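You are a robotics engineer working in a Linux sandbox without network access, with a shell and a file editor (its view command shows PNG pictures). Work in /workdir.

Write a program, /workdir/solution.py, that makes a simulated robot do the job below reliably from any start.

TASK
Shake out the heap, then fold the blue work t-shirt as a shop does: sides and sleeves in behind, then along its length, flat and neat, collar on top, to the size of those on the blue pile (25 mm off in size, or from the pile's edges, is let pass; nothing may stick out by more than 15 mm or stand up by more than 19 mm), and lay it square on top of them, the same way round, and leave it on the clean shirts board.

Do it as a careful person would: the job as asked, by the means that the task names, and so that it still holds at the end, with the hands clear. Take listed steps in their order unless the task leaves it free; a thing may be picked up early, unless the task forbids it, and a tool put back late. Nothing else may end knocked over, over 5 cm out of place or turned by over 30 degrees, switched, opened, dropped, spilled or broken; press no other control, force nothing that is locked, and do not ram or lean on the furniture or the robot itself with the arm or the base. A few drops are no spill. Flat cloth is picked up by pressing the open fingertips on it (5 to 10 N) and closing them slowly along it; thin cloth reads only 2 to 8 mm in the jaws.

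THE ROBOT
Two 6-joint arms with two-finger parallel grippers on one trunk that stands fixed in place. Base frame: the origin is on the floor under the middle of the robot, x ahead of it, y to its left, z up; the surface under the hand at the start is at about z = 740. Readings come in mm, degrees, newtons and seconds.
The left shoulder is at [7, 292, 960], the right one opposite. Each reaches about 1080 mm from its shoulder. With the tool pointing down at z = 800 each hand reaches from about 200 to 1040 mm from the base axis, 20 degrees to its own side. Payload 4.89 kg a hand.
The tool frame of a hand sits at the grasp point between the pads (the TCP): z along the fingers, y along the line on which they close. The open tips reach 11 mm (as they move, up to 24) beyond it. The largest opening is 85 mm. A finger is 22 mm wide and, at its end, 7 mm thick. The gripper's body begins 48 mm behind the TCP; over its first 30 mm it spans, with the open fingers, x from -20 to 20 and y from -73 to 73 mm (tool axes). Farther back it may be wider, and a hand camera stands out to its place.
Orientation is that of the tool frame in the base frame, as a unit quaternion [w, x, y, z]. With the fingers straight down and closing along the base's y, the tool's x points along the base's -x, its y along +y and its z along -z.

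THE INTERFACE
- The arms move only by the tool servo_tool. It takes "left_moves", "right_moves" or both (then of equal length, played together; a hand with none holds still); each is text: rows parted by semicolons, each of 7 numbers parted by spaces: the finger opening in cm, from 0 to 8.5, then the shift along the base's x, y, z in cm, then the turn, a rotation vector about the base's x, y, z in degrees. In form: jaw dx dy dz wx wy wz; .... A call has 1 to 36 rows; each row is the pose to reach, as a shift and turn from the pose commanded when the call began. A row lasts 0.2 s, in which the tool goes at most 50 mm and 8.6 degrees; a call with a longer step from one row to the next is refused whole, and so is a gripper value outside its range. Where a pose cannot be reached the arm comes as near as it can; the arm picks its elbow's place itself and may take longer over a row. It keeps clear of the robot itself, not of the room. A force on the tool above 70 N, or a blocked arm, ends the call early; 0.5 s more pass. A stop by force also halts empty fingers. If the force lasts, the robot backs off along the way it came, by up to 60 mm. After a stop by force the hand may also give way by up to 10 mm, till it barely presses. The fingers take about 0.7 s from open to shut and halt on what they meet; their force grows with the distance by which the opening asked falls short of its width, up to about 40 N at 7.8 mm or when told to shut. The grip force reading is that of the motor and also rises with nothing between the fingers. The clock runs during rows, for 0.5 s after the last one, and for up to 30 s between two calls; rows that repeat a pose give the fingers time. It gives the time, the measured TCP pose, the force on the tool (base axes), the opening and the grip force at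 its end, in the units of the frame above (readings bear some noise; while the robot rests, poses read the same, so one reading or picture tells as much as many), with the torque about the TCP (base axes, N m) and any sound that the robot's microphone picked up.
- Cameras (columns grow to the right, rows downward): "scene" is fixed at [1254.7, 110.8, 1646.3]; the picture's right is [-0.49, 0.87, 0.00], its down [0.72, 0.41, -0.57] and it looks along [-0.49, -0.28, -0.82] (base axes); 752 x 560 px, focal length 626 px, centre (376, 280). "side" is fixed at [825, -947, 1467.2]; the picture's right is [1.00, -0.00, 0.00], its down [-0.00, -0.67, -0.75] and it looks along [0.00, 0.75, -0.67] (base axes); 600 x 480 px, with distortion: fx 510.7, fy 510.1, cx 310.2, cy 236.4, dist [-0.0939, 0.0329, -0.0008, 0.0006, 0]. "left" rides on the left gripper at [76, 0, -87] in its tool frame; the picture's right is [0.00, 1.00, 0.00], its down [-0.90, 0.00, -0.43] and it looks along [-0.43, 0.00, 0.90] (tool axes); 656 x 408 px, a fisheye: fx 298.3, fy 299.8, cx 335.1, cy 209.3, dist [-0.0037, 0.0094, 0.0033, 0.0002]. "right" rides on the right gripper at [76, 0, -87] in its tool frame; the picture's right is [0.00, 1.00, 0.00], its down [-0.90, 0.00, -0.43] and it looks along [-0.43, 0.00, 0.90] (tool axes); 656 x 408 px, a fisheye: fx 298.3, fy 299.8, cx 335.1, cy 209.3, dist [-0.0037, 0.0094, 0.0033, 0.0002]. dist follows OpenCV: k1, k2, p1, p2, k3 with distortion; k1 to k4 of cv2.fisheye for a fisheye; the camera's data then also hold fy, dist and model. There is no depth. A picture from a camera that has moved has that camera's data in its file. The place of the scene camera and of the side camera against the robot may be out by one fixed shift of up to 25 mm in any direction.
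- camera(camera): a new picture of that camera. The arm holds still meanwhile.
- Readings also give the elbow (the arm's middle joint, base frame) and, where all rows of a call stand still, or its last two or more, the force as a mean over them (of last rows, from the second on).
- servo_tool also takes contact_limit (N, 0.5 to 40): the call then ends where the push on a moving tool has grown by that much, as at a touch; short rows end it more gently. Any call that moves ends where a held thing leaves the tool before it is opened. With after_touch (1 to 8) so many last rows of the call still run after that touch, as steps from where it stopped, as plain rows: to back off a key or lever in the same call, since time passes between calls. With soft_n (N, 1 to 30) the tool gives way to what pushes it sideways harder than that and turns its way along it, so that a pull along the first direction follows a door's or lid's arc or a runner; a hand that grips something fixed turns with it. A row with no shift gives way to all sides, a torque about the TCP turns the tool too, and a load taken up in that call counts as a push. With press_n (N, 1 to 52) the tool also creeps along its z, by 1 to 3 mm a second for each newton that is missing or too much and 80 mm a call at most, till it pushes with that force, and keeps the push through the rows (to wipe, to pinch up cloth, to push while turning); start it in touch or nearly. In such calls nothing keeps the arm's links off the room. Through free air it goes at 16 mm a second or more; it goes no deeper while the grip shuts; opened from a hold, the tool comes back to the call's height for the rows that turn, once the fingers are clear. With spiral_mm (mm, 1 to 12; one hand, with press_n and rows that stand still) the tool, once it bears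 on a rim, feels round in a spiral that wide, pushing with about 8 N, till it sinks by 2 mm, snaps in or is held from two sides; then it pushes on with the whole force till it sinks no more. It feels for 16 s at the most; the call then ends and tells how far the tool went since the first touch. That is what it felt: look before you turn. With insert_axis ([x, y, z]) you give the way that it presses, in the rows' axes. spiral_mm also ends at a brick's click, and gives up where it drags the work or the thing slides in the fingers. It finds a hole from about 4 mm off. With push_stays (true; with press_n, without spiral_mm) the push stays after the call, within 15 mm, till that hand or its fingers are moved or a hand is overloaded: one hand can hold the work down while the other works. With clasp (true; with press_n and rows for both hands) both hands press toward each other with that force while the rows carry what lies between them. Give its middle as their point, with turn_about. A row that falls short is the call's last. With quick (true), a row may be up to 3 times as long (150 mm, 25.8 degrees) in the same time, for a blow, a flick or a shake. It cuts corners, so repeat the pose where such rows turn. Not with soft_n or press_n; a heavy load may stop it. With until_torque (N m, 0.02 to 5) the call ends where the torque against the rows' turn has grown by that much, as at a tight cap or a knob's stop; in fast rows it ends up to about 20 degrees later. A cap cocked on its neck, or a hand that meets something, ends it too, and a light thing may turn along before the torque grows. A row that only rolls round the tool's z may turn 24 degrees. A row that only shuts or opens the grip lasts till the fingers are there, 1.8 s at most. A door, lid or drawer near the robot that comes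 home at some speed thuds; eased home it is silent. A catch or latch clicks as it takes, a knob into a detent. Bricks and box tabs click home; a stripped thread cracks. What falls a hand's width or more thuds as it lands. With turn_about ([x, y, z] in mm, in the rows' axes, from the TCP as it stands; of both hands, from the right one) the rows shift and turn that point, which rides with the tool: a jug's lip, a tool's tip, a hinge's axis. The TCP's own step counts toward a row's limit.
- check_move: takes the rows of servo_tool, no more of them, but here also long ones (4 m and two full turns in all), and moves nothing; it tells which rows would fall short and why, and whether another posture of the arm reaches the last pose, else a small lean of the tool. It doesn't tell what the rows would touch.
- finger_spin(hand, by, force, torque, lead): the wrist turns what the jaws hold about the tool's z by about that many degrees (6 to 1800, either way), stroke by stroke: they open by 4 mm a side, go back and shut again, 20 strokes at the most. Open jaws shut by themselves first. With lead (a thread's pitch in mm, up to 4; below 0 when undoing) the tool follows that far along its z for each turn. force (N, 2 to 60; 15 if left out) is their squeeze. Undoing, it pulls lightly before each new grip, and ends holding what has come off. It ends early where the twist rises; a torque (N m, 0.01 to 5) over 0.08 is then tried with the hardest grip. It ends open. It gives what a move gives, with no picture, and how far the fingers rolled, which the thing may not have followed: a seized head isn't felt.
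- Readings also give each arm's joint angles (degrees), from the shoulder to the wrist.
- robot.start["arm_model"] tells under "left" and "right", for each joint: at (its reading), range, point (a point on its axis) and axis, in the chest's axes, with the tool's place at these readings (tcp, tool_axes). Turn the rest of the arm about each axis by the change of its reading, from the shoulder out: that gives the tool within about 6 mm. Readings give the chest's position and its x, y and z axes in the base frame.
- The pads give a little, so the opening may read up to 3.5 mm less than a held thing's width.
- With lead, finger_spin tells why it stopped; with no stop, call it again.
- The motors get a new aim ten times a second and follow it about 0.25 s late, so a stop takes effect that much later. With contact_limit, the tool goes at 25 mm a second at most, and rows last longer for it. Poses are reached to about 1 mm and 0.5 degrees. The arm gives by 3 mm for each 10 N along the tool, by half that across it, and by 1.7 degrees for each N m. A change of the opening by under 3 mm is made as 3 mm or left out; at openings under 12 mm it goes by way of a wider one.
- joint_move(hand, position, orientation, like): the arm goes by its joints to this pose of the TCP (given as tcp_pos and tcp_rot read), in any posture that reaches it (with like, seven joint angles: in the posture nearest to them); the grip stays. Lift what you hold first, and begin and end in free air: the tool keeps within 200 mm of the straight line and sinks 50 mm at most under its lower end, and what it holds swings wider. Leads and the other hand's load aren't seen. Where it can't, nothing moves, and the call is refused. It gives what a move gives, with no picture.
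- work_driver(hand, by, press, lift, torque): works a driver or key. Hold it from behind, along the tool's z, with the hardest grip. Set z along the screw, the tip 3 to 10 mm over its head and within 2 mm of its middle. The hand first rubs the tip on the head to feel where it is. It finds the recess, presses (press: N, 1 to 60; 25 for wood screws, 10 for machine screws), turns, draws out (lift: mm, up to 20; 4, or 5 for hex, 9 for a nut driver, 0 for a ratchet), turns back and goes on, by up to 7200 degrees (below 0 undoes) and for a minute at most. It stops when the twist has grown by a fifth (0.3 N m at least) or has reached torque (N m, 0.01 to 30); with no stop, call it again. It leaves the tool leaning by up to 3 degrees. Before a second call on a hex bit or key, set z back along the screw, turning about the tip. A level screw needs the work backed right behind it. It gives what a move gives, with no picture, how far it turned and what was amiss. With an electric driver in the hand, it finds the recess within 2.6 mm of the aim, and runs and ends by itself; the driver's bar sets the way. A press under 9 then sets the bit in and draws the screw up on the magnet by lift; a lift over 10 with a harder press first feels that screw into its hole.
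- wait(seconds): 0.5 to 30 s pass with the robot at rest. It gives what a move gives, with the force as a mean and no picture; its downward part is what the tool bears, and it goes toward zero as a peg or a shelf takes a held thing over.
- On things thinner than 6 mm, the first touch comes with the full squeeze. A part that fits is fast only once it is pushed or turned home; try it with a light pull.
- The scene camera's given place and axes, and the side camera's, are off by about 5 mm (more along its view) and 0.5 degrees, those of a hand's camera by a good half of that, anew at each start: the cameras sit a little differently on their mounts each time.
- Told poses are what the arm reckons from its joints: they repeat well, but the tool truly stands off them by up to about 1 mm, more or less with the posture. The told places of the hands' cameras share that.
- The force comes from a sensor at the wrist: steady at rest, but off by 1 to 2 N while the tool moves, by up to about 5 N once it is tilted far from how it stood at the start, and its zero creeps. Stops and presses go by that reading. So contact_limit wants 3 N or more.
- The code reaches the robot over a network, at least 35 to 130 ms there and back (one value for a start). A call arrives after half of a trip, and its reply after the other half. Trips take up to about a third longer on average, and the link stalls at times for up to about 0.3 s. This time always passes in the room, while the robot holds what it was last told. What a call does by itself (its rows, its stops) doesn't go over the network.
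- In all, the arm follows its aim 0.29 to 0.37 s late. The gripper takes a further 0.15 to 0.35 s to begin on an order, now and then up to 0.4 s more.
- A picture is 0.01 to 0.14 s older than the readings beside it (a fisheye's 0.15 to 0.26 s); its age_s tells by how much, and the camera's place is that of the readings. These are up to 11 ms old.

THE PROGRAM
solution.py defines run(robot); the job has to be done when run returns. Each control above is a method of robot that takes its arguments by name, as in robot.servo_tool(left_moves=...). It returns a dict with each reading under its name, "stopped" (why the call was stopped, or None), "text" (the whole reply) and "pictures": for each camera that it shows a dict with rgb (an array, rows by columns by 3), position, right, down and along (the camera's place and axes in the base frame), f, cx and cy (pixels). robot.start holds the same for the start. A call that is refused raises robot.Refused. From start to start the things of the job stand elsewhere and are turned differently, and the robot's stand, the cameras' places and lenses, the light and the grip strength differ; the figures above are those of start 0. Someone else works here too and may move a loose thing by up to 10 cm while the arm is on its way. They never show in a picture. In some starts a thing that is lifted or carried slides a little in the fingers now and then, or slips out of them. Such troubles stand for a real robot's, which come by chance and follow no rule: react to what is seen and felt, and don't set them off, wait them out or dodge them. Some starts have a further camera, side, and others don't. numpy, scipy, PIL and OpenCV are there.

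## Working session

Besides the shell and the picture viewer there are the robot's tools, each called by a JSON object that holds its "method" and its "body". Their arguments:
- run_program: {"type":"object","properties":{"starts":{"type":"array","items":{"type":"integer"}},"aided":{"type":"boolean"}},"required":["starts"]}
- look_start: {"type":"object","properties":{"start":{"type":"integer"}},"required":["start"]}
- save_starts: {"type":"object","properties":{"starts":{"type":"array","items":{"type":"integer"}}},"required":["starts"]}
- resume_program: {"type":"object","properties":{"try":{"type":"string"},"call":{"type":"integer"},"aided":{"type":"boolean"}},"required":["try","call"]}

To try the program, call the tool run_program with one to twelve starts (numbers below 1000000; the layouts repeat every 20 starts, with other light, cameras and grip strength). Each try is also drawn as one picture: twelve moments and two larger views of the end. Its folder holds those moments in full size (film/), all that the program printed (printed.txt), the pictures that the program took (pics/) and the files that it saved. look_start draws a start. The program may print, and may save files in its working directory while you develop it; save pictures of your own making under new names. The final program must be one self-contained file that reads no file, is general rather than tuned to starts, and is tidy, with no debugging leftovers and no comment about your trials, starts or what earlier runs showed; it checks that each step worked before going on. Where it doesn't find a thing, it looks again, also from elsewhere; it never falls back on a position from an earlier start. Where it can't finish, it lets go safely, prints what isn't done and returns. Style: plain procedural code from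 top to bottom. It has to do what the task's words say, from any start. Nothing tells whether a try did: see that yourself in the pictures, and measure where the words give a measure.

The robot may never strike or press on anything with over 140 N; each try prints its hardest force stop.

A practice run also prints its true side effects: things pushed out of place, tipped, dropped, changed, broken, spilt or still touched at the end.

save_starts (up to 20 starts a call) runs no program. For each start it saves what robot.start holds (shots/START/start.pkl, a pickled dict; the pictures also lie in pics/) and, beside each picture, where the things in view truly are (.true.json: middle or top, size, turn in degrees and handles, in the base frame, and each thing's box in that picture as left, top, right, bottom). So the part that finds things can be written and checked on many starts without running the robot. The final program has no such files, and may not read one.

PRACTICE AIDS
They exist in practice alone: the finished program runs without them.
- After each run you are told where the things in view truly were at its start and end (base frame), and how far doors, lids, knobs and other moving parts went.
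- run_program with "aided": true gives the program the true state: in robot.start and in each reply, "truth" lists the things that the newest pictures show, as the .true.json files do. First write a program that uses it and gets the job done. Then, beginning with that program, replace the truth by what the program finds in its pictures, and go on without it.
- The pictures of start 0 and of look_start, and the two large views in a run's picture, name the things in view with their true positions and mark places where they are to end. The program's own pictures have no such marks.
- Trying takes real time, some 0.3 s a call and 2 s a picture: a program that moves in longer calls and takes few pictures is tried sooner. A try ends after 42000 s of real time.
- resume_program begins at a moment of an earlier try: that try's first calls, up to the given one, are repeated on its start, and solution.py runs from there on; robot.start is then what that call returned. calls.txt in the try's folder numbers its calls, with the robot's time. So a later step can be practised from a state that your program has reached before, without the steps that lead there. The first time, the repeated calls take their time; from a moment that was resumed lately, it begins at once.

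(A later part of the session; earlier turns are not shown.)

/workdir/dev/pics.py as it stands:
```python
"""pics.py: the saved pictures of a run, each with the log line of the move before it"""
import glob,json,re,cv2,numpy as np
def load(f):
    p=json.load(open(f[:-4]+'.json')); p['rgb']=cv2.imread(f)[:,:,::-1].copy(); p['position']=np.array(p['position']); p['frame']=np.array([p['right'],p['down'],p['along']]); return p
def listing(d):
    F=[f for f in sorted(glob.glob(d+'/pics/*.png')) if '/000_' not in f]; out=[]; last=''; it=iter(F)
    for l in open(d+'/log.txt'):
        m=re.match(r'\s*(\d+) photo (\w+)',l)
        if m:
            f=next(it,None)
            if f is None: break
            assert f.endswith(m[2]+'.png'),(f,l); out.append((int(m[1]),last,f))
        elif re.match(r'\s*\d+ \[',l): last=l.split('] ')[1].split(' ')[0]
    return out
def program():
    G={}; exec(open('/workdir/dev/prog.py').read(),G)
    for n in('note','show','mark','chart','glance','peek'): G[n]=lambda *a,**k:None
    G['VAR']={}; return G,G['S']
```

```bash
cd /workdir; cmp solution.py dev/final_B.py && echo same; ls runs | tail -20; ls dev; cat dev/judge.py; cat dev/truth021.py
```

```text
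same
021_start304
021_start305
021_start306
021_start307
021_start308
021_start309
021_start310
021_start311
022_start312
022_start313
022_start314
022_start315
022_start316
022_start317
022_start318
022_start319
022_start320
022_start321
022_start327
022_start329
c1.py
c2.py
dbg.py
drag.py
e1.py
e2.py
e3.py
e4.py
fin2.py
final.py
final_A.py
final_B.py
geo.py
judge.py
kin.py
lg.sh
lib0.py
lib1.py
mk.sh
mock.py
mont.py
pics.py
pleat.py
prog.py
prog_011.py
prog_013.py
prog_014.py
prog_015.py
prog_016.py
prog_017.py
prog_021.py
r1.py
rm.py
seq.py
stereo.py
story.py
strips.py
tops.py
truth021.py
x10.py
x11.py
x12.py
x13.py
x7.py
x8.py
x9.py
"""judge.py RUN: last overhead picture of each unaided try against the true pile, and the height map from its last close views"""
import sys; sys.path.insert(0,'/workdir/dev')
from pics import *
G,S=program(); globals().update({k:v for k,v in G.items() if not k.startswith('__')})
R=sys.argv[1]; exec(open(f'/workdir/dev/truth{R}.py').read()); tiles=[]; highs=[]
def chart(H): global HM; HM=H
G['chart']=chart
for k,(mid,own,neck,top,board,board0) in T.items():
    d=f'/workdir/runs/{R}_start{k}'; F=[load(f) for f in sorted(glob.glob(d+'/pics/*_right.png')) if '/000_' not in f]
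    A0=axes_of(board0[2]+90); S.pile=SimpleNamespace(middle=np.array(board0[:2])-A0@(9,-4),yaw=board0[2]+91.5)
    pile=pile_from_above(F[1],35); err=mount_error([F[1],F[0],F[4],F[5]],pile.patch,40); F=[corrected(p,err) for p in F]
    A=axes_of(top[2]+90); loc=lambda p:(np.array(p,float)[...,:2]-top[:2])@A
    along,across=np.meshgrid(np.arange(235,-236,-1.),np.arange(195,-196,-1.),indexing='ij')
    rgb=redraw(F[-1],np.dstack([top[:2]+np.dstack([along,across])@A.T,np.full(along.shape,800.)]))
    tone=relative(rgb); m=patches(cloth_in(tone)&(tone[...,2]>.55))[0]
    t=np.ascontiguousarray(np.uint8(np.clip(rgb[...,::-1]*200/np.percentile(rgb[m][:,2],90),0,255)))
    cv2.rectangle(t,(195-143,235-186),(195+143,235+186),(0,255,0),1)
    for q in list(loc(own))+[loc(neck)]: cv2.circle(t,(int(195-q[1]),int(235-q[0])),3,(255,255,255),-1)
    close=[p for p in F if 1050<p['position'][2]<1170][-4:]; c=np.mean([p['position'] for p in close],0); yaw=azimuth(close[0]['position']-close[3]['position'])
    S.pile.middle=c[:2]+131*heading(yaw); S.pile.yaw=yaw
    H=relief(close,S.pile.middle,yaw,(452,366),np.arange(35.,125,2))[1]+740
    base=np.median(relief(F[2:6],pile.middle,pile.yaw,(240,180),np.arange(0.,120,2))[1])+740 if 0 else 0
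    print(k,'mid',loc(mid).round(),'neck',loc(neck).round(),'hem',loc(own)[:2,1].round(),'along',along[m].min(),along[m].max(),'across',across[m].min(),across[m].max(),'height',np.median(H),H.max(),'board',np.subtract(board,board0),'top/board',loc(board).round())
    hi=cv2.applyColorMap(np.uint8(np.clip((np.nan_to_num(HM)-np.nanmedian(HM)+20)/45,0,1)*255),cv2.COLORMAP_TURBO); hi[np.isnan(HM)]=0; highs.append(hi[::-1,::-1])
    cv2.putText(t,str(k),(3,20),0,.7,(0,0,255),2); tiles.append(t)
for L,n,c in((tiles,'a',4),(highs,'b',6)):
    L+=[np.zeros_like(L[0])]*(-len(L)%c); cv2.imwrite(f'/workdir/v/{n}.png',np.vstack([np.hstack(L[i:i+c]) for i in range(0,len(L),c)]))
# start: shirt middle, own corners, neck, top shirt (x,y,yaw), board (x,y,yaw) at the end, board at the start
T={
300:([907,-381],[[1020,-314,795],[1036,-376,797],[952,-304,797],[1008,-421,806]],[1091,-335],[930,-371,-73],[940,-372,-75],[945,-379,-76]),
301:([871,-367],[[990,-327,794],[978,-466,798],[940,-364,795],[946,-441,812]],[1056,-410],[880,-360,-103],[888,-365,-104],[890,-368,-105]),
302:([870,-381],[[974,-302,796],[1017,-412,798],[909,-333,795],[961,-411,806]],[1048,-323],[886,-381,-73],[895,-382,-74],[898,-384,-74]),
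303:([880,-337],[[990,-258,795],[1021,-368,797],[929,-277,798],[973,-372,808]],[1055,-275],[899,-335,-73],[909,-336,-74],[909,-339,-74]),
304:([909,-379],[[1025,-316,795],[1046,-382,798],[949,-312,798],[1006,-419,813]],[1093,-332],[932,-375,-75],[941,-377,-76],[940,-388,-79]),
305:([875,-347],[[989,-270,793],[1004,-353,798],[931,-289,797],[970,-381,806]],[1055,-293],[886,-347,-74],[895,-348,-75],[900,-350,-76]),
306:([893,-353],[[1013,-297,795],[1015,-374,798],[940,-294,798],[987,-398,806]],[1082,-324],[912,-347,-80],[922,-349,-81],[923,-352,-81]),
307:([913,-351],[[1042,-274,802],[1027,-416,798],[981,-336,793],[989,-418,807]],[1104,-390],[934,-340,-97],[941,-345,-98],[941,-344,-99]),
308:([831,-436],[[942,-376,794],[958,-443,799],[889,-375,797],[923,-452,801]],[1023,-413],[848,-424,-78],[857,-425,-79],[859,-427,-80]),
309:([903,-437],[[1038,-314,813],[1016,-521,799],[959,-424,795],[974,-513,804]],[1089,-499],[911,-425,-100],[918,-431,-101],[919,-438,-102]),
310:([891,-329],[[987,-214,798],[1019,-383,797],[956,-295,793],[985,-367,806]],[1092,-311],[907,-329,-84],[916,-332,-85],[920,-336,-85]),
311:([833,-327],[[945,-291,795],[958,-360,798],[898,-275,797],[924,-365,804]],[1023,-330],[850,-328,-88],[858,-332,-89],[864,-339,-89])}
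```

```bash
cd /workdir; cat > dev/truth022.py <<'EOF'
T={
312:([898,-446],[[1017,-391,796],[1031,-451,798],[939,-383,797],[980,-465,801]],[1084,-420],[916,-441,-79],[925,-443,-80],[923,-447,-81]),
313:([859,-427],[[993,-402,796],[995,-484,799],[922,-383,798],[930,-492,807]],[1041,-457],[879,-437,-97],[887,-441,-98],[887,-447,-99]),
314:([848,-412],[[970,-412,794],[939,-489,798],[935,-377,801],[915,-488,802]],[1039,-459],[870,-416,-103],[877,-422,-104],[877,-425,-105]),
315:([829,-346],[[944,-285,794],[954,-345,798],[881,-270,800],[926,-391,808]],[1017,-320],[848,-341,-79],[857,-344,-80],[860,-347,-81]),
316:([832,-329],[[952,-298,794],[939,-402,797],[884,-306,793],[913,-396,803]],[1021,-378],[853,-329,-99],[861,-334,-100],[865,-338,-101]),
318:([874,-339],[[1008,-287,795],[1014,-405,799],[929,-303,795],[953,-389,803]],[1062,-327],[895,-342,-88],[903,-346,-89],[908,-352,-92]),
319:([868,-372],[[987,-369,795],[974,-440,798],[944,-339,797],[940,-455,807]],[1058,-417],[888,-384,-104],[895,-390,-105],[895,-391,-105]),
320:([917,-378],[[1021,-305,795],[1050,-379,798],[963,-304,798],[1014,-412,807]],[1100,-321],[937,-370,-72],[946,-371,-73],[945,-379,-76]),
321:([863,-350],[[967,-335,792],[970,-411,798],[937,-321,804],[935,-437,806]],[1052,-401],[881,-358,-103],[889,-364,-104],[890,-368,-105]),
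327:([916,-336],[[1035,-310,795],[1033,-393,797],[974,-307,796],[998,-409,805]],[1108,-362],[930,-336,-97],[941,-341,-99],[941,-344,-99]),
329:([888,-423],[[1005,-408,795],[997,-491,797],[962,-381,798],[960,-502,803]],[1072,-474],[912,-423,-99],[919,-428,-100],[919,-438,-102])}
EOF
time python3 dev/judge.py 022; ls runs/022_start312 runs/022_start317
```

```text
312 mid [-19.  -1.] neck [169. -11.] hem [ 30. -32.] along -189.0 185.0 across -148.0 146.0 height 809.0 817.0 board [2 4 1] top/board [ 8. -4.]
313 mid [-21.   7.] neck [163.  -0.] hem [ 49. -33.] along -196.0 176.0 across -138.0 159.0 height 811.0 823.0 board [0 6 1] top/board [ 8. -3.]
314 mid [-22.  -1.] neck [174.  -4.] hem [ 26. -56.] along -198.0 194.0 across -144.0 148.0 height 811.0 821.0 board [0 3 1] top/board [ 8. -4.]
315 mid [-20.  -1.] neck [170. -12.] hem [ 37. -24.] along -188.0 185.0 across -141.0 141.0 height 805.0 815.0 board [-3  3  1] top/board [ 8. -5.]
316 mid [-21.  -3.] neck [174. -22.] hem [ 46. -59.] along -187.0 185.0 across -150.0 145.0 height 807.0 819.0 board [-4  4  1] top/board [ 9. -4.]
318 mid [-21.   4.] neck [167.   9.] hem [ 51. -67.] along -189.0 178.0 across -143.0 159.0 height 807.0 819.0 board [-5  6  3] top/board [ 8. -4.]
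319 mid [-22.   7.] neck [173.   9.] hem [ 39. -34.] along -195.0 190.0 across -136.0 154.0 height 807.0 819.0 board [0 1 0] top/board [ 8. -4.]
320 mid [-21.  -1.] neck [170.  -4.] hem [ 36. -43.] along -190.0 186.0 across -144.0 143.0 height 805.0 815.0 board [1 8 3] top/board [ 8. -4.]
321 mid [-19.   4.] neck [176.  -3.] hem [ 42. -32.] along -193.0 191.0 across -145.0 148.0 height 811.0 823.0 board [-1  4  1] top/board [ 9. -4.]
327 mid [-14.  -2.] neck [180.  -4.] hem [ 39. -44.] along -184.0 194.0 across -145.0 145.0 height 807.0 817.0 board [0 3 0] top/board [12. -4.]
329 mid [-24.  -4.] neck [166. -25.] hem [ 29. -54.] along -192.0 182.0 across -157.0 137.0 height 809.0 819.0 board [ 0 10  2] top/board [ 8. -4.]
runs/022_start312:
calls.txt
film
film.png
pics
printed.txt
solution.py

runs/022_start317:
pics
printed.txt
solution.py
real	0m12.857s
user	0m12.420s
sys	0m0.295s
```

View /workdir/v/a.png

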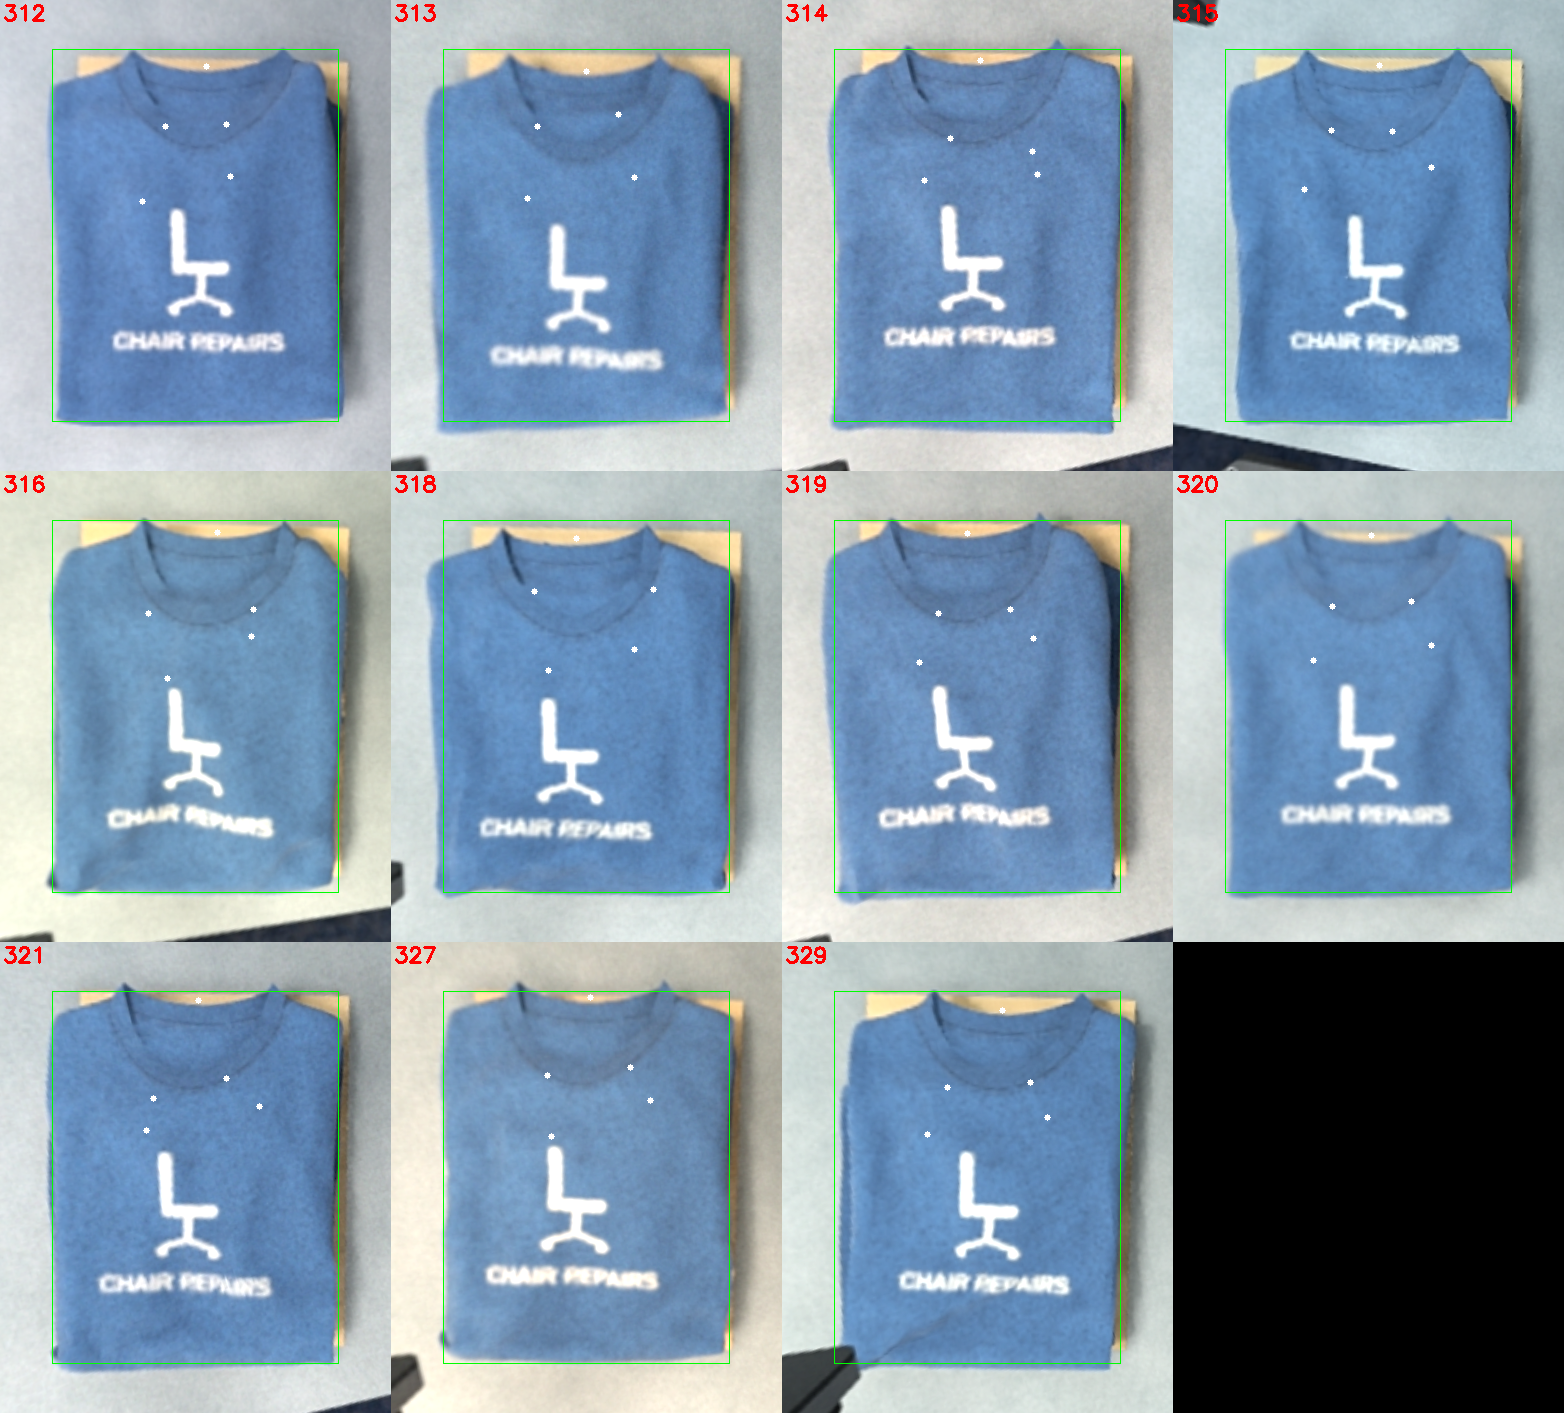

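View /workdir/v/b.png

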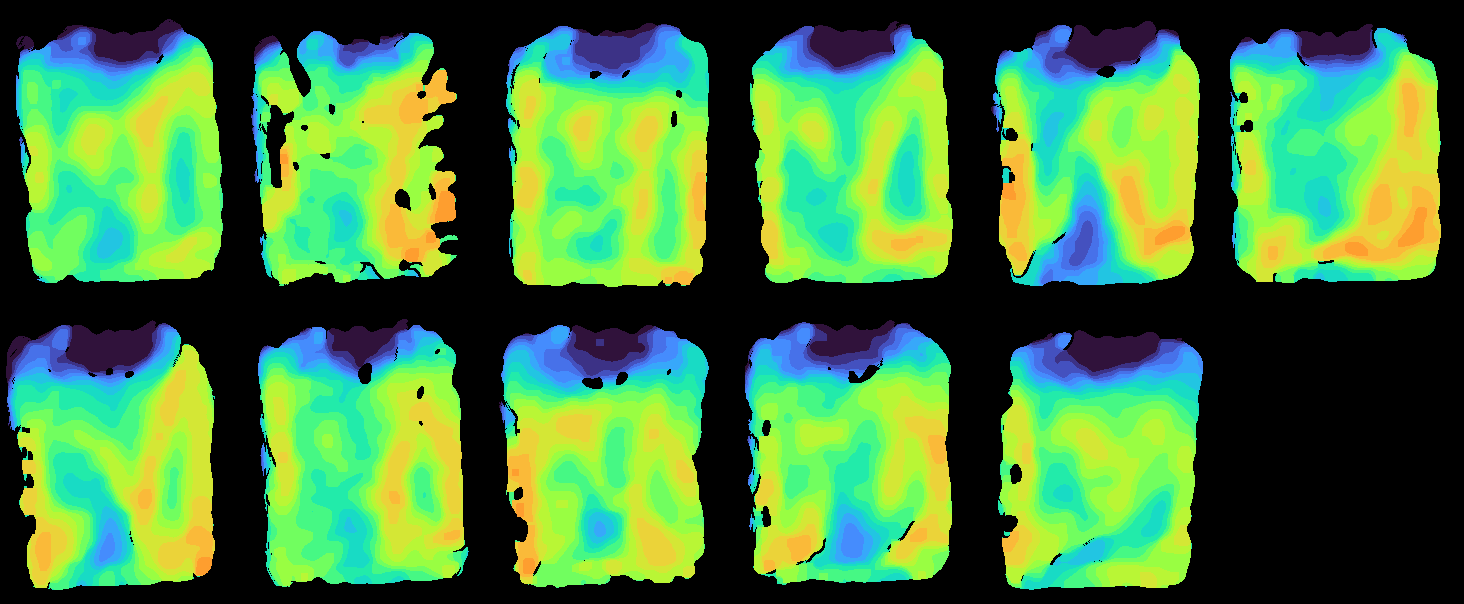

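```bash
cd /workdir; for d in runs/022_*; do echo == $d; cat $d/printed.txt | tail -8; done; wc solution.py
```

```text
== runs/022_start312
On the pile the shirt stands up by 8 mm and overhangs by 7 mm at most.
The shirt lies folded on the pile.
== runs/022_start313
On the pile the shirt stands up by 12 mm and overhangs by 16 mm at most.
The shirt lies folded on the pile.
== runs/022_start314
On the pile the shirt stands up by 10 mm and overhangs by 9 mm at most.
The shirt lies folded on the pile.
== runs/022_start315
On the pile the shirt stands up by 10 mm and overhangs by 6 mm at most.
The shirt lies folded on the pile.
== runs/022_start316
On the pile the shirt stands up by 12 mm and overhangs by 11 mm at most.
The shirt lies folded on the pile.
== runs/022_start317
== runs/022_start318
On the pile the shirt stands up by 12 mm and overhangs by 18 mm at most.
The shirt lies folded on the pile.
== runs/022_start319
On the pile the shirt stands up by 12 mm and overhangs by 12 mm at most.
The shirt lies folded on the pile.
== runs/022_start320
On the pile the shirt stands up by 10 mm and overhangs by 8 mm at most.
The shirt lies folded on the pile.
== runs/022_start321
On the pile the shirt stands up by 14 mm and overhangs by 8 mm at most.
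The shirt lies folded on the pile.
== runs/022_start327
On the pile the shirt stands up by 10 mm and overhangs by 5 mm at most.
The shirt lies folded on the pile.
== runs/022_start329
On the pile the shirt stands up by 10 mm and overhangs by 10 mm at most.
The shirt lies folded on the pile.
 1214  7483 55973 solution.py
```

View /workdir/runs/022_start318/film.png

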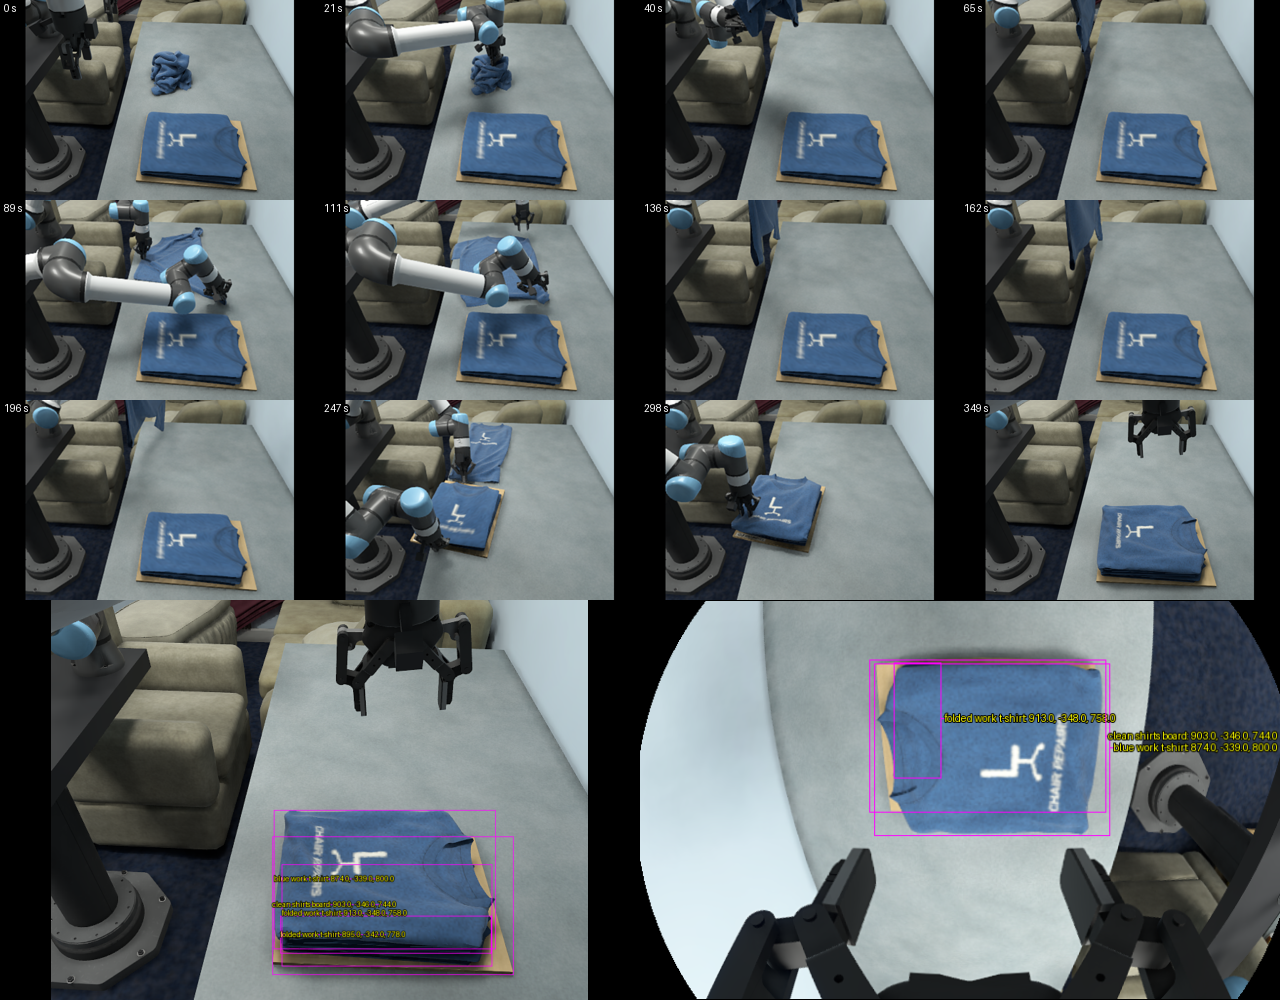

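```bash
cd /workdir; ls runs/022_start318/film runs/022_start313/film; cat dev/strips.py; cat solution.py | sed -n 1,420p
```

```text
runs/022_start313/film:
00_0s.png
01_18s.png
02_47s.png
03_66s.png
04_85s.png
05_110s.png
06_130s.png
07_171s.png
08_203s.png
09_241s.png
10_304s.png
11_347s.png

runs/022_start318/film:
00_0s.png
01_21s.png
02_40s.png
03_65s.png
04_89s.png
05_111s.png
06_136s.png
07_162s.png
08_196s.png
09_247s.png
10_298s.png
11_349s.png
"""strips.py RUN: flat shirt and strip of each unaided try, with what the program measured"""
import sys; sys.path.insert(0,'/workdir/dev')
from pics import *
G,S=program(); globals().update({k:v for k,v in G.items() if not k.startswith('__')})
R=sys.argv[-1]; rows=[]
def pairs(d):
    F=sorted(f for f in glob.glob(d+'/pics/*.png') if '/000_' not in f); out=[]
    for a,b in zip(F,F[1:]):
        if a.endswith('left.png') and b.endswith('right.png') and int(b.split('/')[-1][:3])-int(a.split('/')[-1][:3])<=2:
            pa,pb=load(a),load(b)
            if abs(pa['position'][2]-pb['position'][2])<15 and pa['position'][2]>1200: out.append((pa,pb,a))
    return out
def tone_of(pa,pb):
    ya,yb=pa['position'][1],pb['position'][1]
    t=np.where((abs(GRID[...,1:]-ya)<abs(GRID[...,1:]-yb)),colours(pa),colours(pb))
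    return t,patches(cloth_in(t)&((GRID[...,0]>600)|(GRID[...,0]>535)&(t[...,2]>.55))&(GRID[...,1]>-130))[0]
if __name__=='__main__':
  tiles=[]
  for d in sorted(glob.glob(f'/workdir/runs/{R}_start*')):
    P=pairs(d); t0,m0=tone_of(*P[-2][:2]); t1,m1=tone_of(*P[-1][:2])
    box=box_of(m1,82); axis=-heading(box.yaw); middle=box.middle-(box.length/2-6)*axis; levels=np.arange(55,688-40,15)
    axis,off,far,near=follow(m1,middle,axis,levels)
    print(d[-3:],len(P),P[-1][2][-12:],'ax',round(azimuth(axis),1),'near',near[::4].round().astype(int).tolist(),'far',far[::4].round().astype(int).tolist())
    dn,ac=np.meshgrid(np.arange(-30,720,1.5),np.arange(-200,200,1.5),indexing='ij'); q=(middle+off*left_of(axis)+np.dstack([dn,ac])@axes_of(azimuth(axis)).T-CORNER)/CELL
    im=np.uint8(np.clip(cv2.remap(t1,np.float32(q[...,1]),np.float32(q[...,0]),cv2.INTER_CUBIC)[...,::-1]*190,0,255)).copy()
    for a in(-143,0,143): cv2.line(im,(int((a+200)/1.5),0),(int((a+200)/1.5),500),(0,255,0),1)
    cv2.putText(im,d[-3:],(3,20),0,.7,(0,0,255),2); tiles.append(im)
    f=np.uint8(np.clip(t0[30:290,230:608,::-1]*190,0,255)).transpose(1,0,2)[::-1].copy(); cv2.putText(f,d[-3:],(3,20),0,.7,(0,0,255),2); rows.append(f)
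  for T,n in((tiles,'a'),(rows,'b')):
    T+=[np.zeros_like(T[0])]*(-len(T)%6); cv2.imwrite(f'/workdir/v/{n}.png',np.vstack([np.hstack(T[i:i+6]) for i in range(0,len(T),6)]))
"""Shake out a heaped t-shirt, fold it as a shop does and lay it on the folded pile.

Lengths are in mm and angles in degrees, all in the base frame.
"""
from types import SimpleNamespace

import cv2
import numpy as np
from scipy import ndimage
from scipy.optimize import least_squares
from scipy.spatial.transform import Rotation

HANDS = ("left", "right")
SIDE = {"left": 1, "right": -1}
OTHER = {"left": "right", "right": "left"}
X, Y, Z = np.eye(3)
TABLE = 740.0

# The arms: first joint, reach of upper arm and forearm, fingertips beyond the TCP.
BASE = {hand: np.array([60.0, 420.0 * SIDE[hand], 960.0]) for hand in HANDS}
REACH = 805.0
TIP = 24.0
DOWN = np.diag([-1.0, 1.0, -1.0])

# The cut of the shirt, as (across from its middle, down from the collar).
OUTLINE = np.array([(0, 13), (25, 11.5), (45, 8), (60, 4), (75, -5), (90, 8), (110, 18), (210, 62)])
HALF_HEM, SHIRT_LENGTH, DIAGONAL = 237.0, 688.0, 740.0
COLLAR_TIPS = 14.0     # too thin to show in a folded shirt's outline
BOARD = np.array([300.0, 390.0])

# With its sides folded in, the shirt is to lie in a lane with this heading from hem to collar,
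# the fold across it at this y: both hands then reach all the way from there to the pile.
LANE_YAW, FOLD_Y = 82.0, 355.0
TAPER = 30.0           # the hem is folded narrower, so that it stays hidden under the chest

# Pictures are redrawn as maps of the table with this grid.
CELL = 2.5
CORNER = np.array([480.0, -760.0])
GRID = (CORNER + CELL * np.moveaxis(np.mgrid[:308, :608], 0, -1)).astype(np.float32)

PINCH = 36.0      # opening from which flat cloth is pinched; half of it ends up in the jaws
HEM_PINCH = 54.0  # a wider one, for at the hem front and back are loose and both must be caught
PATIENCE = 720.0  # seconds after which the shirt is not spread out anew

S = SimpleNamespace()   # the robot, its last reply and what has been measured so far


class Setback(Exception):
    """A step did not work out."""


class Slip(Setback):
    """A hand has lost the cloth."""


class Unseen(Setback):
    """The pictures do not show what is looked for."""


# ---------------------------------------------------------------- geometry

def vec(*values):
    return np.array(values, float)


def unit(v):
    return v / max(np.linalg.norm(v), 1e-9)


def heading(angle):
    return vec(np.cos(np.radians(angle)), np.sin(np.radians(angle)))


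def azimuth(v):
    return np.degrees(np.arctan2(v[1], v[0]))


def wrap(angle):
    return (angle + 180) % 360 - 180


def left_of(v):
    return vec(-v[1], v[0])


def axes_of(angle):
    """The directions along and across a heading, as columns."""
    return np.c_[heading(angle), left_of(heading(angle))]


def turn(x, y, z):
    return cv2.Rodrigues(np.radians(vec(x, y, z)))[0]


# ---------------------------------------------------------------- arms

def spot(x, y, height, az=0.0, lean=(0, 0), jaw=0.0):
    """A waypoint: the fingertips' place and height over the table, the heading across the
    jaws, the tool's lean towards x and y, and the opening."""
    return vec(x, y, height, az, lean[0], lean[1], jaw)


def changed(base, shift=(0, 0, 0), jaw=None):
    return np.r_[base[:3] + shift, base[3:6], base[6] if jaw is None else jaw]


def stretch(hand, tcp, axes):
    """How far upper arm and forearm have to reach for this tool pose."""
    z = axes[:, 2]
    wrist = tcp - 242 * z - BASE[hand]
    offset = np.degrees(np.arcsin(134 / max(np.hypot(wrist[0], wrist[1]), 135)))
    out = heading(azimuth(wrist) + SIDE[hand] * offset)
    wrist = wrist - 100 * unit(vec(-z[2] * out[0], -z[2] * out[1], z[:2] @ out))
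    return np.hypot(wrist[:2] @ out, wrist[2])


def leaning_pose(way, lean):
    axes = turn(lean[1], -lean[0], 0) @ turn(0, 0, way[3]) @ DOWN
    return way[:3] + TABLE * Z - TIP * axes[:, 2], axes


def needed_lean(hand, way, towards, most):
    """The least further lean in this direction with which the hand reaches the waypoint."""
    def reaches(angle):
        return stretch(hand, *leaning_pose(way, way[4:6] + angle * towards)) < REACH
    if reaches(0):
        return 0.0
    low, high = 0.0, most
    if not reaches(high):
        return None
    while high - low > 0.3:
        middle = (low + high) / 2
        low, high = (low, middle) if reaches(middle) else (middle, high)
    return high


def tool_pose(hand, way):
    """The pose for a waypoint: a far one is reached by leaning outward, or nearly reached."""
    outward = unit(way[:2] - BASE[hand][:2])
    most = max(np.interp(way[2], (0, 300, 900), (50, 80, 115)) - way[4:6] @ outward, 0)
    for short in range(0, 30, 2):
        near = changed(way, np.r_[-short * outward, 0])
        lean = needed_lean(hand, near, outward, most)
        if lean is not None:
            return leaning_pose(near, way[4:6] + lean * outward)
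    raise Setback(f"a place is out of the {hand} hand's reach")


def measured(hand):
    w, x, y, z = S.last[hand + "_tcp_rot"]
    return vec(*S.last[hand + "_tcp_pos"]), Rotation.from_quat([x, y, z, w]).as_matrix()


def here(hand):
    """The waypoint at which the hand stands."""
    tcp, axes = measured(hand)
    tips = tcp + TIP * axes[:, 2] - TABLE * Z
    lean = np.degrees(np.arccos(np.clip(-axes[2, 2], -1, 1))) * unit(axes[:2, 2])
    az = azimuth(-(turn(-lean[1], lean[0], 0) @ axes)[:, 0])
    outward = azimuth(tips - BASE[hand])
    return spot(*tips, outward + wrap(az - outward), lean, S.jaw[hand])


def holds(hand):
    return S.jaw[hand] == 0 and S.last[hand + "_width"] > 0.8


def check_hold(hands):
    for hand in hands:
        if not holds(hand):
            raise Slip(f"the {hand} hand lost the cloth")


def send(rows, **options):
    """Play rows of (opening, shift, turn) for one hand or both."""
    moves = {hand + "_moves": "; ".join(
        " ".join(f"{value:.3f}" for value in (row[0] / 10, *row[1:4] / 10, *row[4:]))
        for row in np.array(rows[hand], float)) for hand in rows}
    try:
        S.last = S.robot.servo_tool(**moves, **options)
    except S.robot.Refused as refusal:
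        S.last = {**S.robot.wait(seconds=0.5), "stopped": "refused"}
    for hand in rows:
        S.jaw[hand] = rows[hand][-1][0]
    stop = S.last["stopped"] or ""
    if "limit" in stop or "blocked" in stop:
        raise Setback("a hand met something hard")


def sample(paths, step):
    """Tool poses along the hands' paths, a row apart, and the leg that each belongs to."""
    spin = 8.3 if step <= 48 else min(24.0, step / 4)
    poses = {hand: [(*measured(hand), S.jaw[hand])] for hand in paths}
    start = {hand: here(hand) for hand in paths}
    legs = [0]
    for leg in range(max(map(len, paths.values()))):
        goal = {hand: path[min(leg, len(path) - 1)] for hand, path in paths.items()}
        span = max(max(np.linalg.norm((goal[hand] - start[hand])[:3]) / step,
                       np.linalg.norm((goal[hand] - start[hand])[3:6]) / spin) for hand in paths)
        count = max(1, int(np.ceil(span)))
        for share in np.arange(1, count + 1) / count:
            aim = {hand: tool_pose(hand, start[hand] + share * (goal[hand] - start[hand]))
                   for hand in paths}
            jump = {hand: (aim[hand][0] - poses[hand][-1][0], np.degrees(
                cv2.Rodrigues(aim[hand][1] @ poses[hand][-1][1].T)[0].ravel())) for hand in paths}
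            parts = max(1, *(int(np.ceil(max(np.linalg.norm(shift) / (49 if step <= 48 else 140),
                                             np.linalg.norm(angle) / (8.5 if step <= 48 else 25))))
                             for shift, angle in jump.values()))
            for hand, (shift, angle) in jump.items():
                tcp, axes, _ = poses[hand][-1]
                poses[hand] += [(tcp + shift * k / parts, turn(*angle * k / parts) @ axes,
                                 goal[hand][6]) for k in range(1, parts + 1)]
            legs += [leg] * parts
        start = goal
    return poses, legs


def move(step=45.0, rest=0, **paths):
    """Take the hands through their waypoints together, at `step` mm a row at most."""
    carrying = [hand for hand in HANDS if holds(hand) and not any(way[6] for way in paths.get(hand, ()))]
    for _ in range(5):
        poses, legs = sample(paths, step)
        whole = len(legs) <= 37
        rows = {}
        for hand, ((tcp0, axes0, _), *ahead) in poses.items():
            ahead = (ahead + ahead[-1:] * rest)[:36]
            turns = Rotation.from_matrix([axes @ axes0.T for _, axes, _ in ahead])
            rows[hand] = [(jaw, *tcp - tcp0, *angle) for (tcp, _, jaw), angle
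                          in zip(ahead, turns.as_rotvec(degrees=True))]
        send(rows, **({"quick": True} if step > 48 else {}))
        check_hold(carrying)
        off = sum(np.linalg.norm(vec(*(pose[0] for pose in poses[hand])) - measured(hand)[0], axis=1)
                  for hand in paths)
        if whole and off[-1] < 25 and not S.last["stopped"]:
            return
        leg = legs[min(int(off[:37].argmin()) + 1, len(legs) - 1)]
        paths = {hand: path[min(leg, len(path) - 1):] for hand, path in paths.items()}
    raise Setback("an arm did not get to its place")


def work_jaws(openings, **options):
    """Step each hand's fingers through its openings; the hair of a shift keeps each row short."""
    send({hand: [(opening, *0.6 * (k % 2 - 0.5) * measured(hand)[1][:, 0], 0, 0, 0)
                 for k, opening in enumerate(openings[hand])] for hand in openings}, **options)


def shake(hands, depth):
    send({hand: [(0, 0, 0, -depth * low, 0, 0, 0) for low in (1, 0, 1, 0, 0, 0)] for hand in hands},
         quick=True)
    check_hold(hands)


def let_go(*hands, opening=40.0, back=45.0):
    """Open the fingers and draw them straight out of the cloth."""
    send({hand: [(opening, 0, 0, 0, 0, 0, 0)] + [(opening, *-back * share * measured(hand)[1][:, 2], 0, 0, 0)
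                                                  for share in (0.25, 0.6, 1)] for hand in hands})


def pinch_spot(hand, place, az, opening=PINCH, tilt=0.0, level=0.0):
    """Both fingertips just over cloth at this level; the tool may only tilt across the jaws."""
    across = heading(az) * np.sign(heading(az) @ (place - BASE[hand][:2]))
    way = spot(*place, level + 4 - 0.0011 * opening ** 2, az, tilt * across, opening)
    lean = needed_lean(hand, changed(way, 20 * Z), across, 36 - tilt)
    if lean is None:
        raise Setback(f"the cloth is out of the {hand} hand's reach")
    tilt += lean
    return spot(*place, way[2] + 11 * abs(np.sin(np.radians(tilt))), az, tilt * across, opening)


def pinch(**grips):
    """Pinch flat cloth; each grip begins with a place and the heading of the ridge."""
    down = {hand: pinch_spot(hand, *grip) for hand, grip in grips.items()}
    move(70, **{hand: [changed(way, up * Z) for up in (80, 30, 8, 0)] for hand, way in down.items()})
    for _ in range(2):
        steps = round(max(way[6] for way in down.values()) / 6) - 1
        work_jaws({hand: [way[6], *np.linspace(way[6], 13, steps)] for hand, way in down.items()}, press_n=7)
        send({hand: [(0, 0, 0, up, 0, 0, 0) for up in (-0.4, 0, -0.4, 0, 1, 2.2, 3.5)] for hand in down})
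        down = {hand: way for hand, way in down.items() if not holds(hand)}
        if not down:
            return
        move(**{hand: [changed(way, 15 * Z, jaw=0), changed(way, 16 * Z), changed(way, 17 * Z),
                       changed(way, 18 * Z), way] for hand, way in down.items()})
    raise Setback("the fingers did not catch the cloth")


# ---------------------------------------------------------------- seeing

def redraw(picture, points):
    """The colours that a hand camera's picture has at these points of the room."""
    seen = (np.float32(points) - np.float32(picture["position"])) @ np.float32(picture["frame"]).T
    x, y, z = np.moveaxis(seen, -1, 0)
    radius = np.hypot(x, y) + 1e-6
    angle = np.arctan2(radius, z)
    scale = angle * np.polyval(np.float32([*picture["dist"][::-1], 1]), angle * angle) / radius
    columns, rows = picture["cx"] + picture["f"] * x * scale, picture["cy"] + picture["fy"] * y * scale
    return np.float32(cv2.remap(np.ascontiguousarray(picture["rgb"]), np.float32(columns),
                                np.float32(rows), cv2.INTER_LINEAR))


def blur(values, radius):
    return cv2.GaussianBlur(values, (0, 0), radius)


def relative(rgb):
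    """Colours taken relative to the bright, plain table or wall behind things."""
    some = rgb[::4, ::4].reshape(-1, 3)
    light = some.min(axis=1)
    return rgb / np.maximum(np.median(some[light >= 0.6 * np.percentile(light, 90)], axis=0), 1)


def colours(picture, height=0.0):
    """A picture as a map of the level plane at this height over the table."""
    return relative(redraw(picture, np.dstack([GRID, np.full(GRID.shape[:2], TABLE + height, np.float32)])))


def corrected(picture, error):
    """The picture with its camera set right for this error of its mount (mm, tenths of degrees)."""
    return {**picture, "position": picture["position"] + error[:3] @ picture["frame"],
            "frame": turn(*error[3:] / 10) @ picture["frame"]}


def photo(hand):
    reply = S.robot.camera(camera=hand)
    picture = reply["pictures"][hand]
    frame = vec(picture["right"], picture["down"], picture["along"])
    return corrected({**picture, "frame": frame}, S.mount[hand])


def blueness(tone):
    return (tone[..., 2] - tone[..., 0]) / (tone[..., 2] + tone[..., 0] + 0.1)


def cloth_in(tone):
    """Where the blue cloth is; the arms' light blue caps are brighter than it."""
    blue = blueness(tone) > 0.135
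    caps = cv2.morphologyEx(np.uint8((blueness(tone) > 0.2) & (tone[..., 1] > 1.05)),
                            cv2.MORPH_OPEN, np.ones((5, 5), np.uint8))
    return blue & (cv2.dilate(caps, np.ones((15, 15), np.uint8)) == 0) & (tone[..., 2] > 0.2)


def patches(mask, least=4000.0):
    """The mask's connected patches with their holes filled, largest first."""
    mask = cv2.morphologyEx(np.uint8(mask), cv2.MORPH_OPEN, np.ones((3, 3), np.uint8))
    rims = cv2.findContours(mask, cv2.RETR_EXTERNAL, cv2.CHAIN_APPROX_NONE)[0]
    rims = sorted((rim for rim in rims if cv2.contourArea(rim) * CELL ** 2 > least),
                  key=cv2.contourArea, reverse=True)
    return [cv2.drawContours(np.zeros_like(mask), [rim], 0, 1, -1) > 0 for rim in rims]


def area(mask):
    return np.count_nonzero(mask) * CELL ** 2


def rim_of(patch):
    rim = max(cv2.findContours(np.uint8(patch), cv2.RETR_EXTERNAL, cv2.CHAIN_APPROX_NONE)[0], key=len)
    return CORNER + CELL * rim[:, 0, ::-1]


def depth_map(patch):
    """How far inside the patch each cell lies; below zero outside."""
    inside, outside = (cv2.distanceTransform(np.uint8(part), cv2.DIST_L2, 5) for part in (patch, ~patch))
    return CELL * np.where(patch, inside - 0.5, 0.5 - outside)


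def read(values, points):
    cells = np.moveaxis((np.asarray(points) - CORNER) / CELL, -1, 0)
    return ndimage.map_coordinates(values, cells, order=1, mode="nearest")


def mount_error(pictures, patch, level):
    """The error of a camera's mount that makes its views of the pile's top agree."""
    greys = [np.log(colours(picture, level).mean(axis=-1) + 0.04) for picture in pictures]
    greys = [np.uint8(np.clip(128 + 250 * (blur(grey, 1) - blur(grey, 12)), 0, 255)) for grey in greys]
    marks = cv2.goodFeaturesToTrack(greys[0], 25, 0.1, 6, mask=np.uint8(depth_map(patch) > 30))
    if marks is None:
        return np.zeros(6)
    rays = []
    for picture, grey in zip(pictures, greys):
        cells = cv2.calcOpticalFlowPyrLK(greys[0], grey, marks, None, winSize=(15, 15), maxLevel=1)[0]
        ray = np.c_[CORNER + CELL * cells[:, 0, ::-1], np.full(len(cells), TABLE + level)] - picture["position"]
        rays.append(ray / np.linalg.norm(ray, axis=1, keepdims=True) @ picture["frame"].T)

    def misfit(error):
        views = [corrected(picture, error) for picture in pictures]
        eyes = vec(*(view["position"] for view in views))[:, None, :, None]
        ways = vec(*(ray @ view["frame"] for ray, view in zip(rays, views)))
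        sideways = np.eye(3) - ways[..., None] * ways[..., None, :]
        places = np.linalg.solve(sideways.sum(axis=0), (sideways @ eyes).sum(axis=0))
        return np.r_[(sideways @ (places - eyes)).ravel(), error]

    fit = least_squares(misfit, np.zeros(6), loss="soft_l1", f_scale=1.5)
    return fit.x if np.abs(fit.fun[:-6]).mean() < 0.6 and np.abs(fit.x).max() < 10 else np.zeros(6)


def weave(picture):
    """A picture of the cloth's fine grain, and of where there is lit cloth."""
    tone = relative(np.float32(picture["rgb"]))
    grey, soft = np.log(tone.mean(axis=-1) + 0.04), blur(tone, 1)
    cloth = ndimage.binary_fill_holes((blueness(soft) > 0.12) & (soft[..., 2] > 0.4))
    cloth = cv2.erode(np.float32(cloth), np.ones((7, 7)))
    grain = np.tanh((blur(grey, 0.7) - blur(grey, 2.5)) / 0.015)
    return {**picture, "rgb": np.dstack([grain * cloth, cloth])}


def relief(pictures, middle, yaw, size, levels):
    """The unbroken cloth surface within a rectangle: its points, and at each of them the level
    at which the pictures agree. None if they agree on too little of it."""
    along, across = np.meshgrid(*(np.arange(-side / 2, side / 2, 1.5) for side in size), indexing="ij")
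    plane = middle + along[..., None] * heading(yaw) + across[..., None] * left_of(heading(yaw))
    weaves = [weave(picture) for picture in pictures]
    agreement = []
    for level in levels:
        points = np.dstack([plane, np.full(along.shape, TABLE + level)])
        grain, cloth = np.moveaxis([redraw(picture, points) for picture in weaves], -1, 0)
        power = (grain ** 2).sum(axis=0)
        agreement.append(blur(grain.sum(axis=0) ** 2 - power, 5)
                         / (blur((cloth.sum(axis=0) - 1).clip(0) * power, 5) + 0.1))
    heights = levels[np.argmax(agreement, axis=0)]
    parts = ndimage.label((np.max(agreement, axis=0) > 0.35)
                          & (ndimage.morphological_gradient(heights, 3) <= 4))[0]
```

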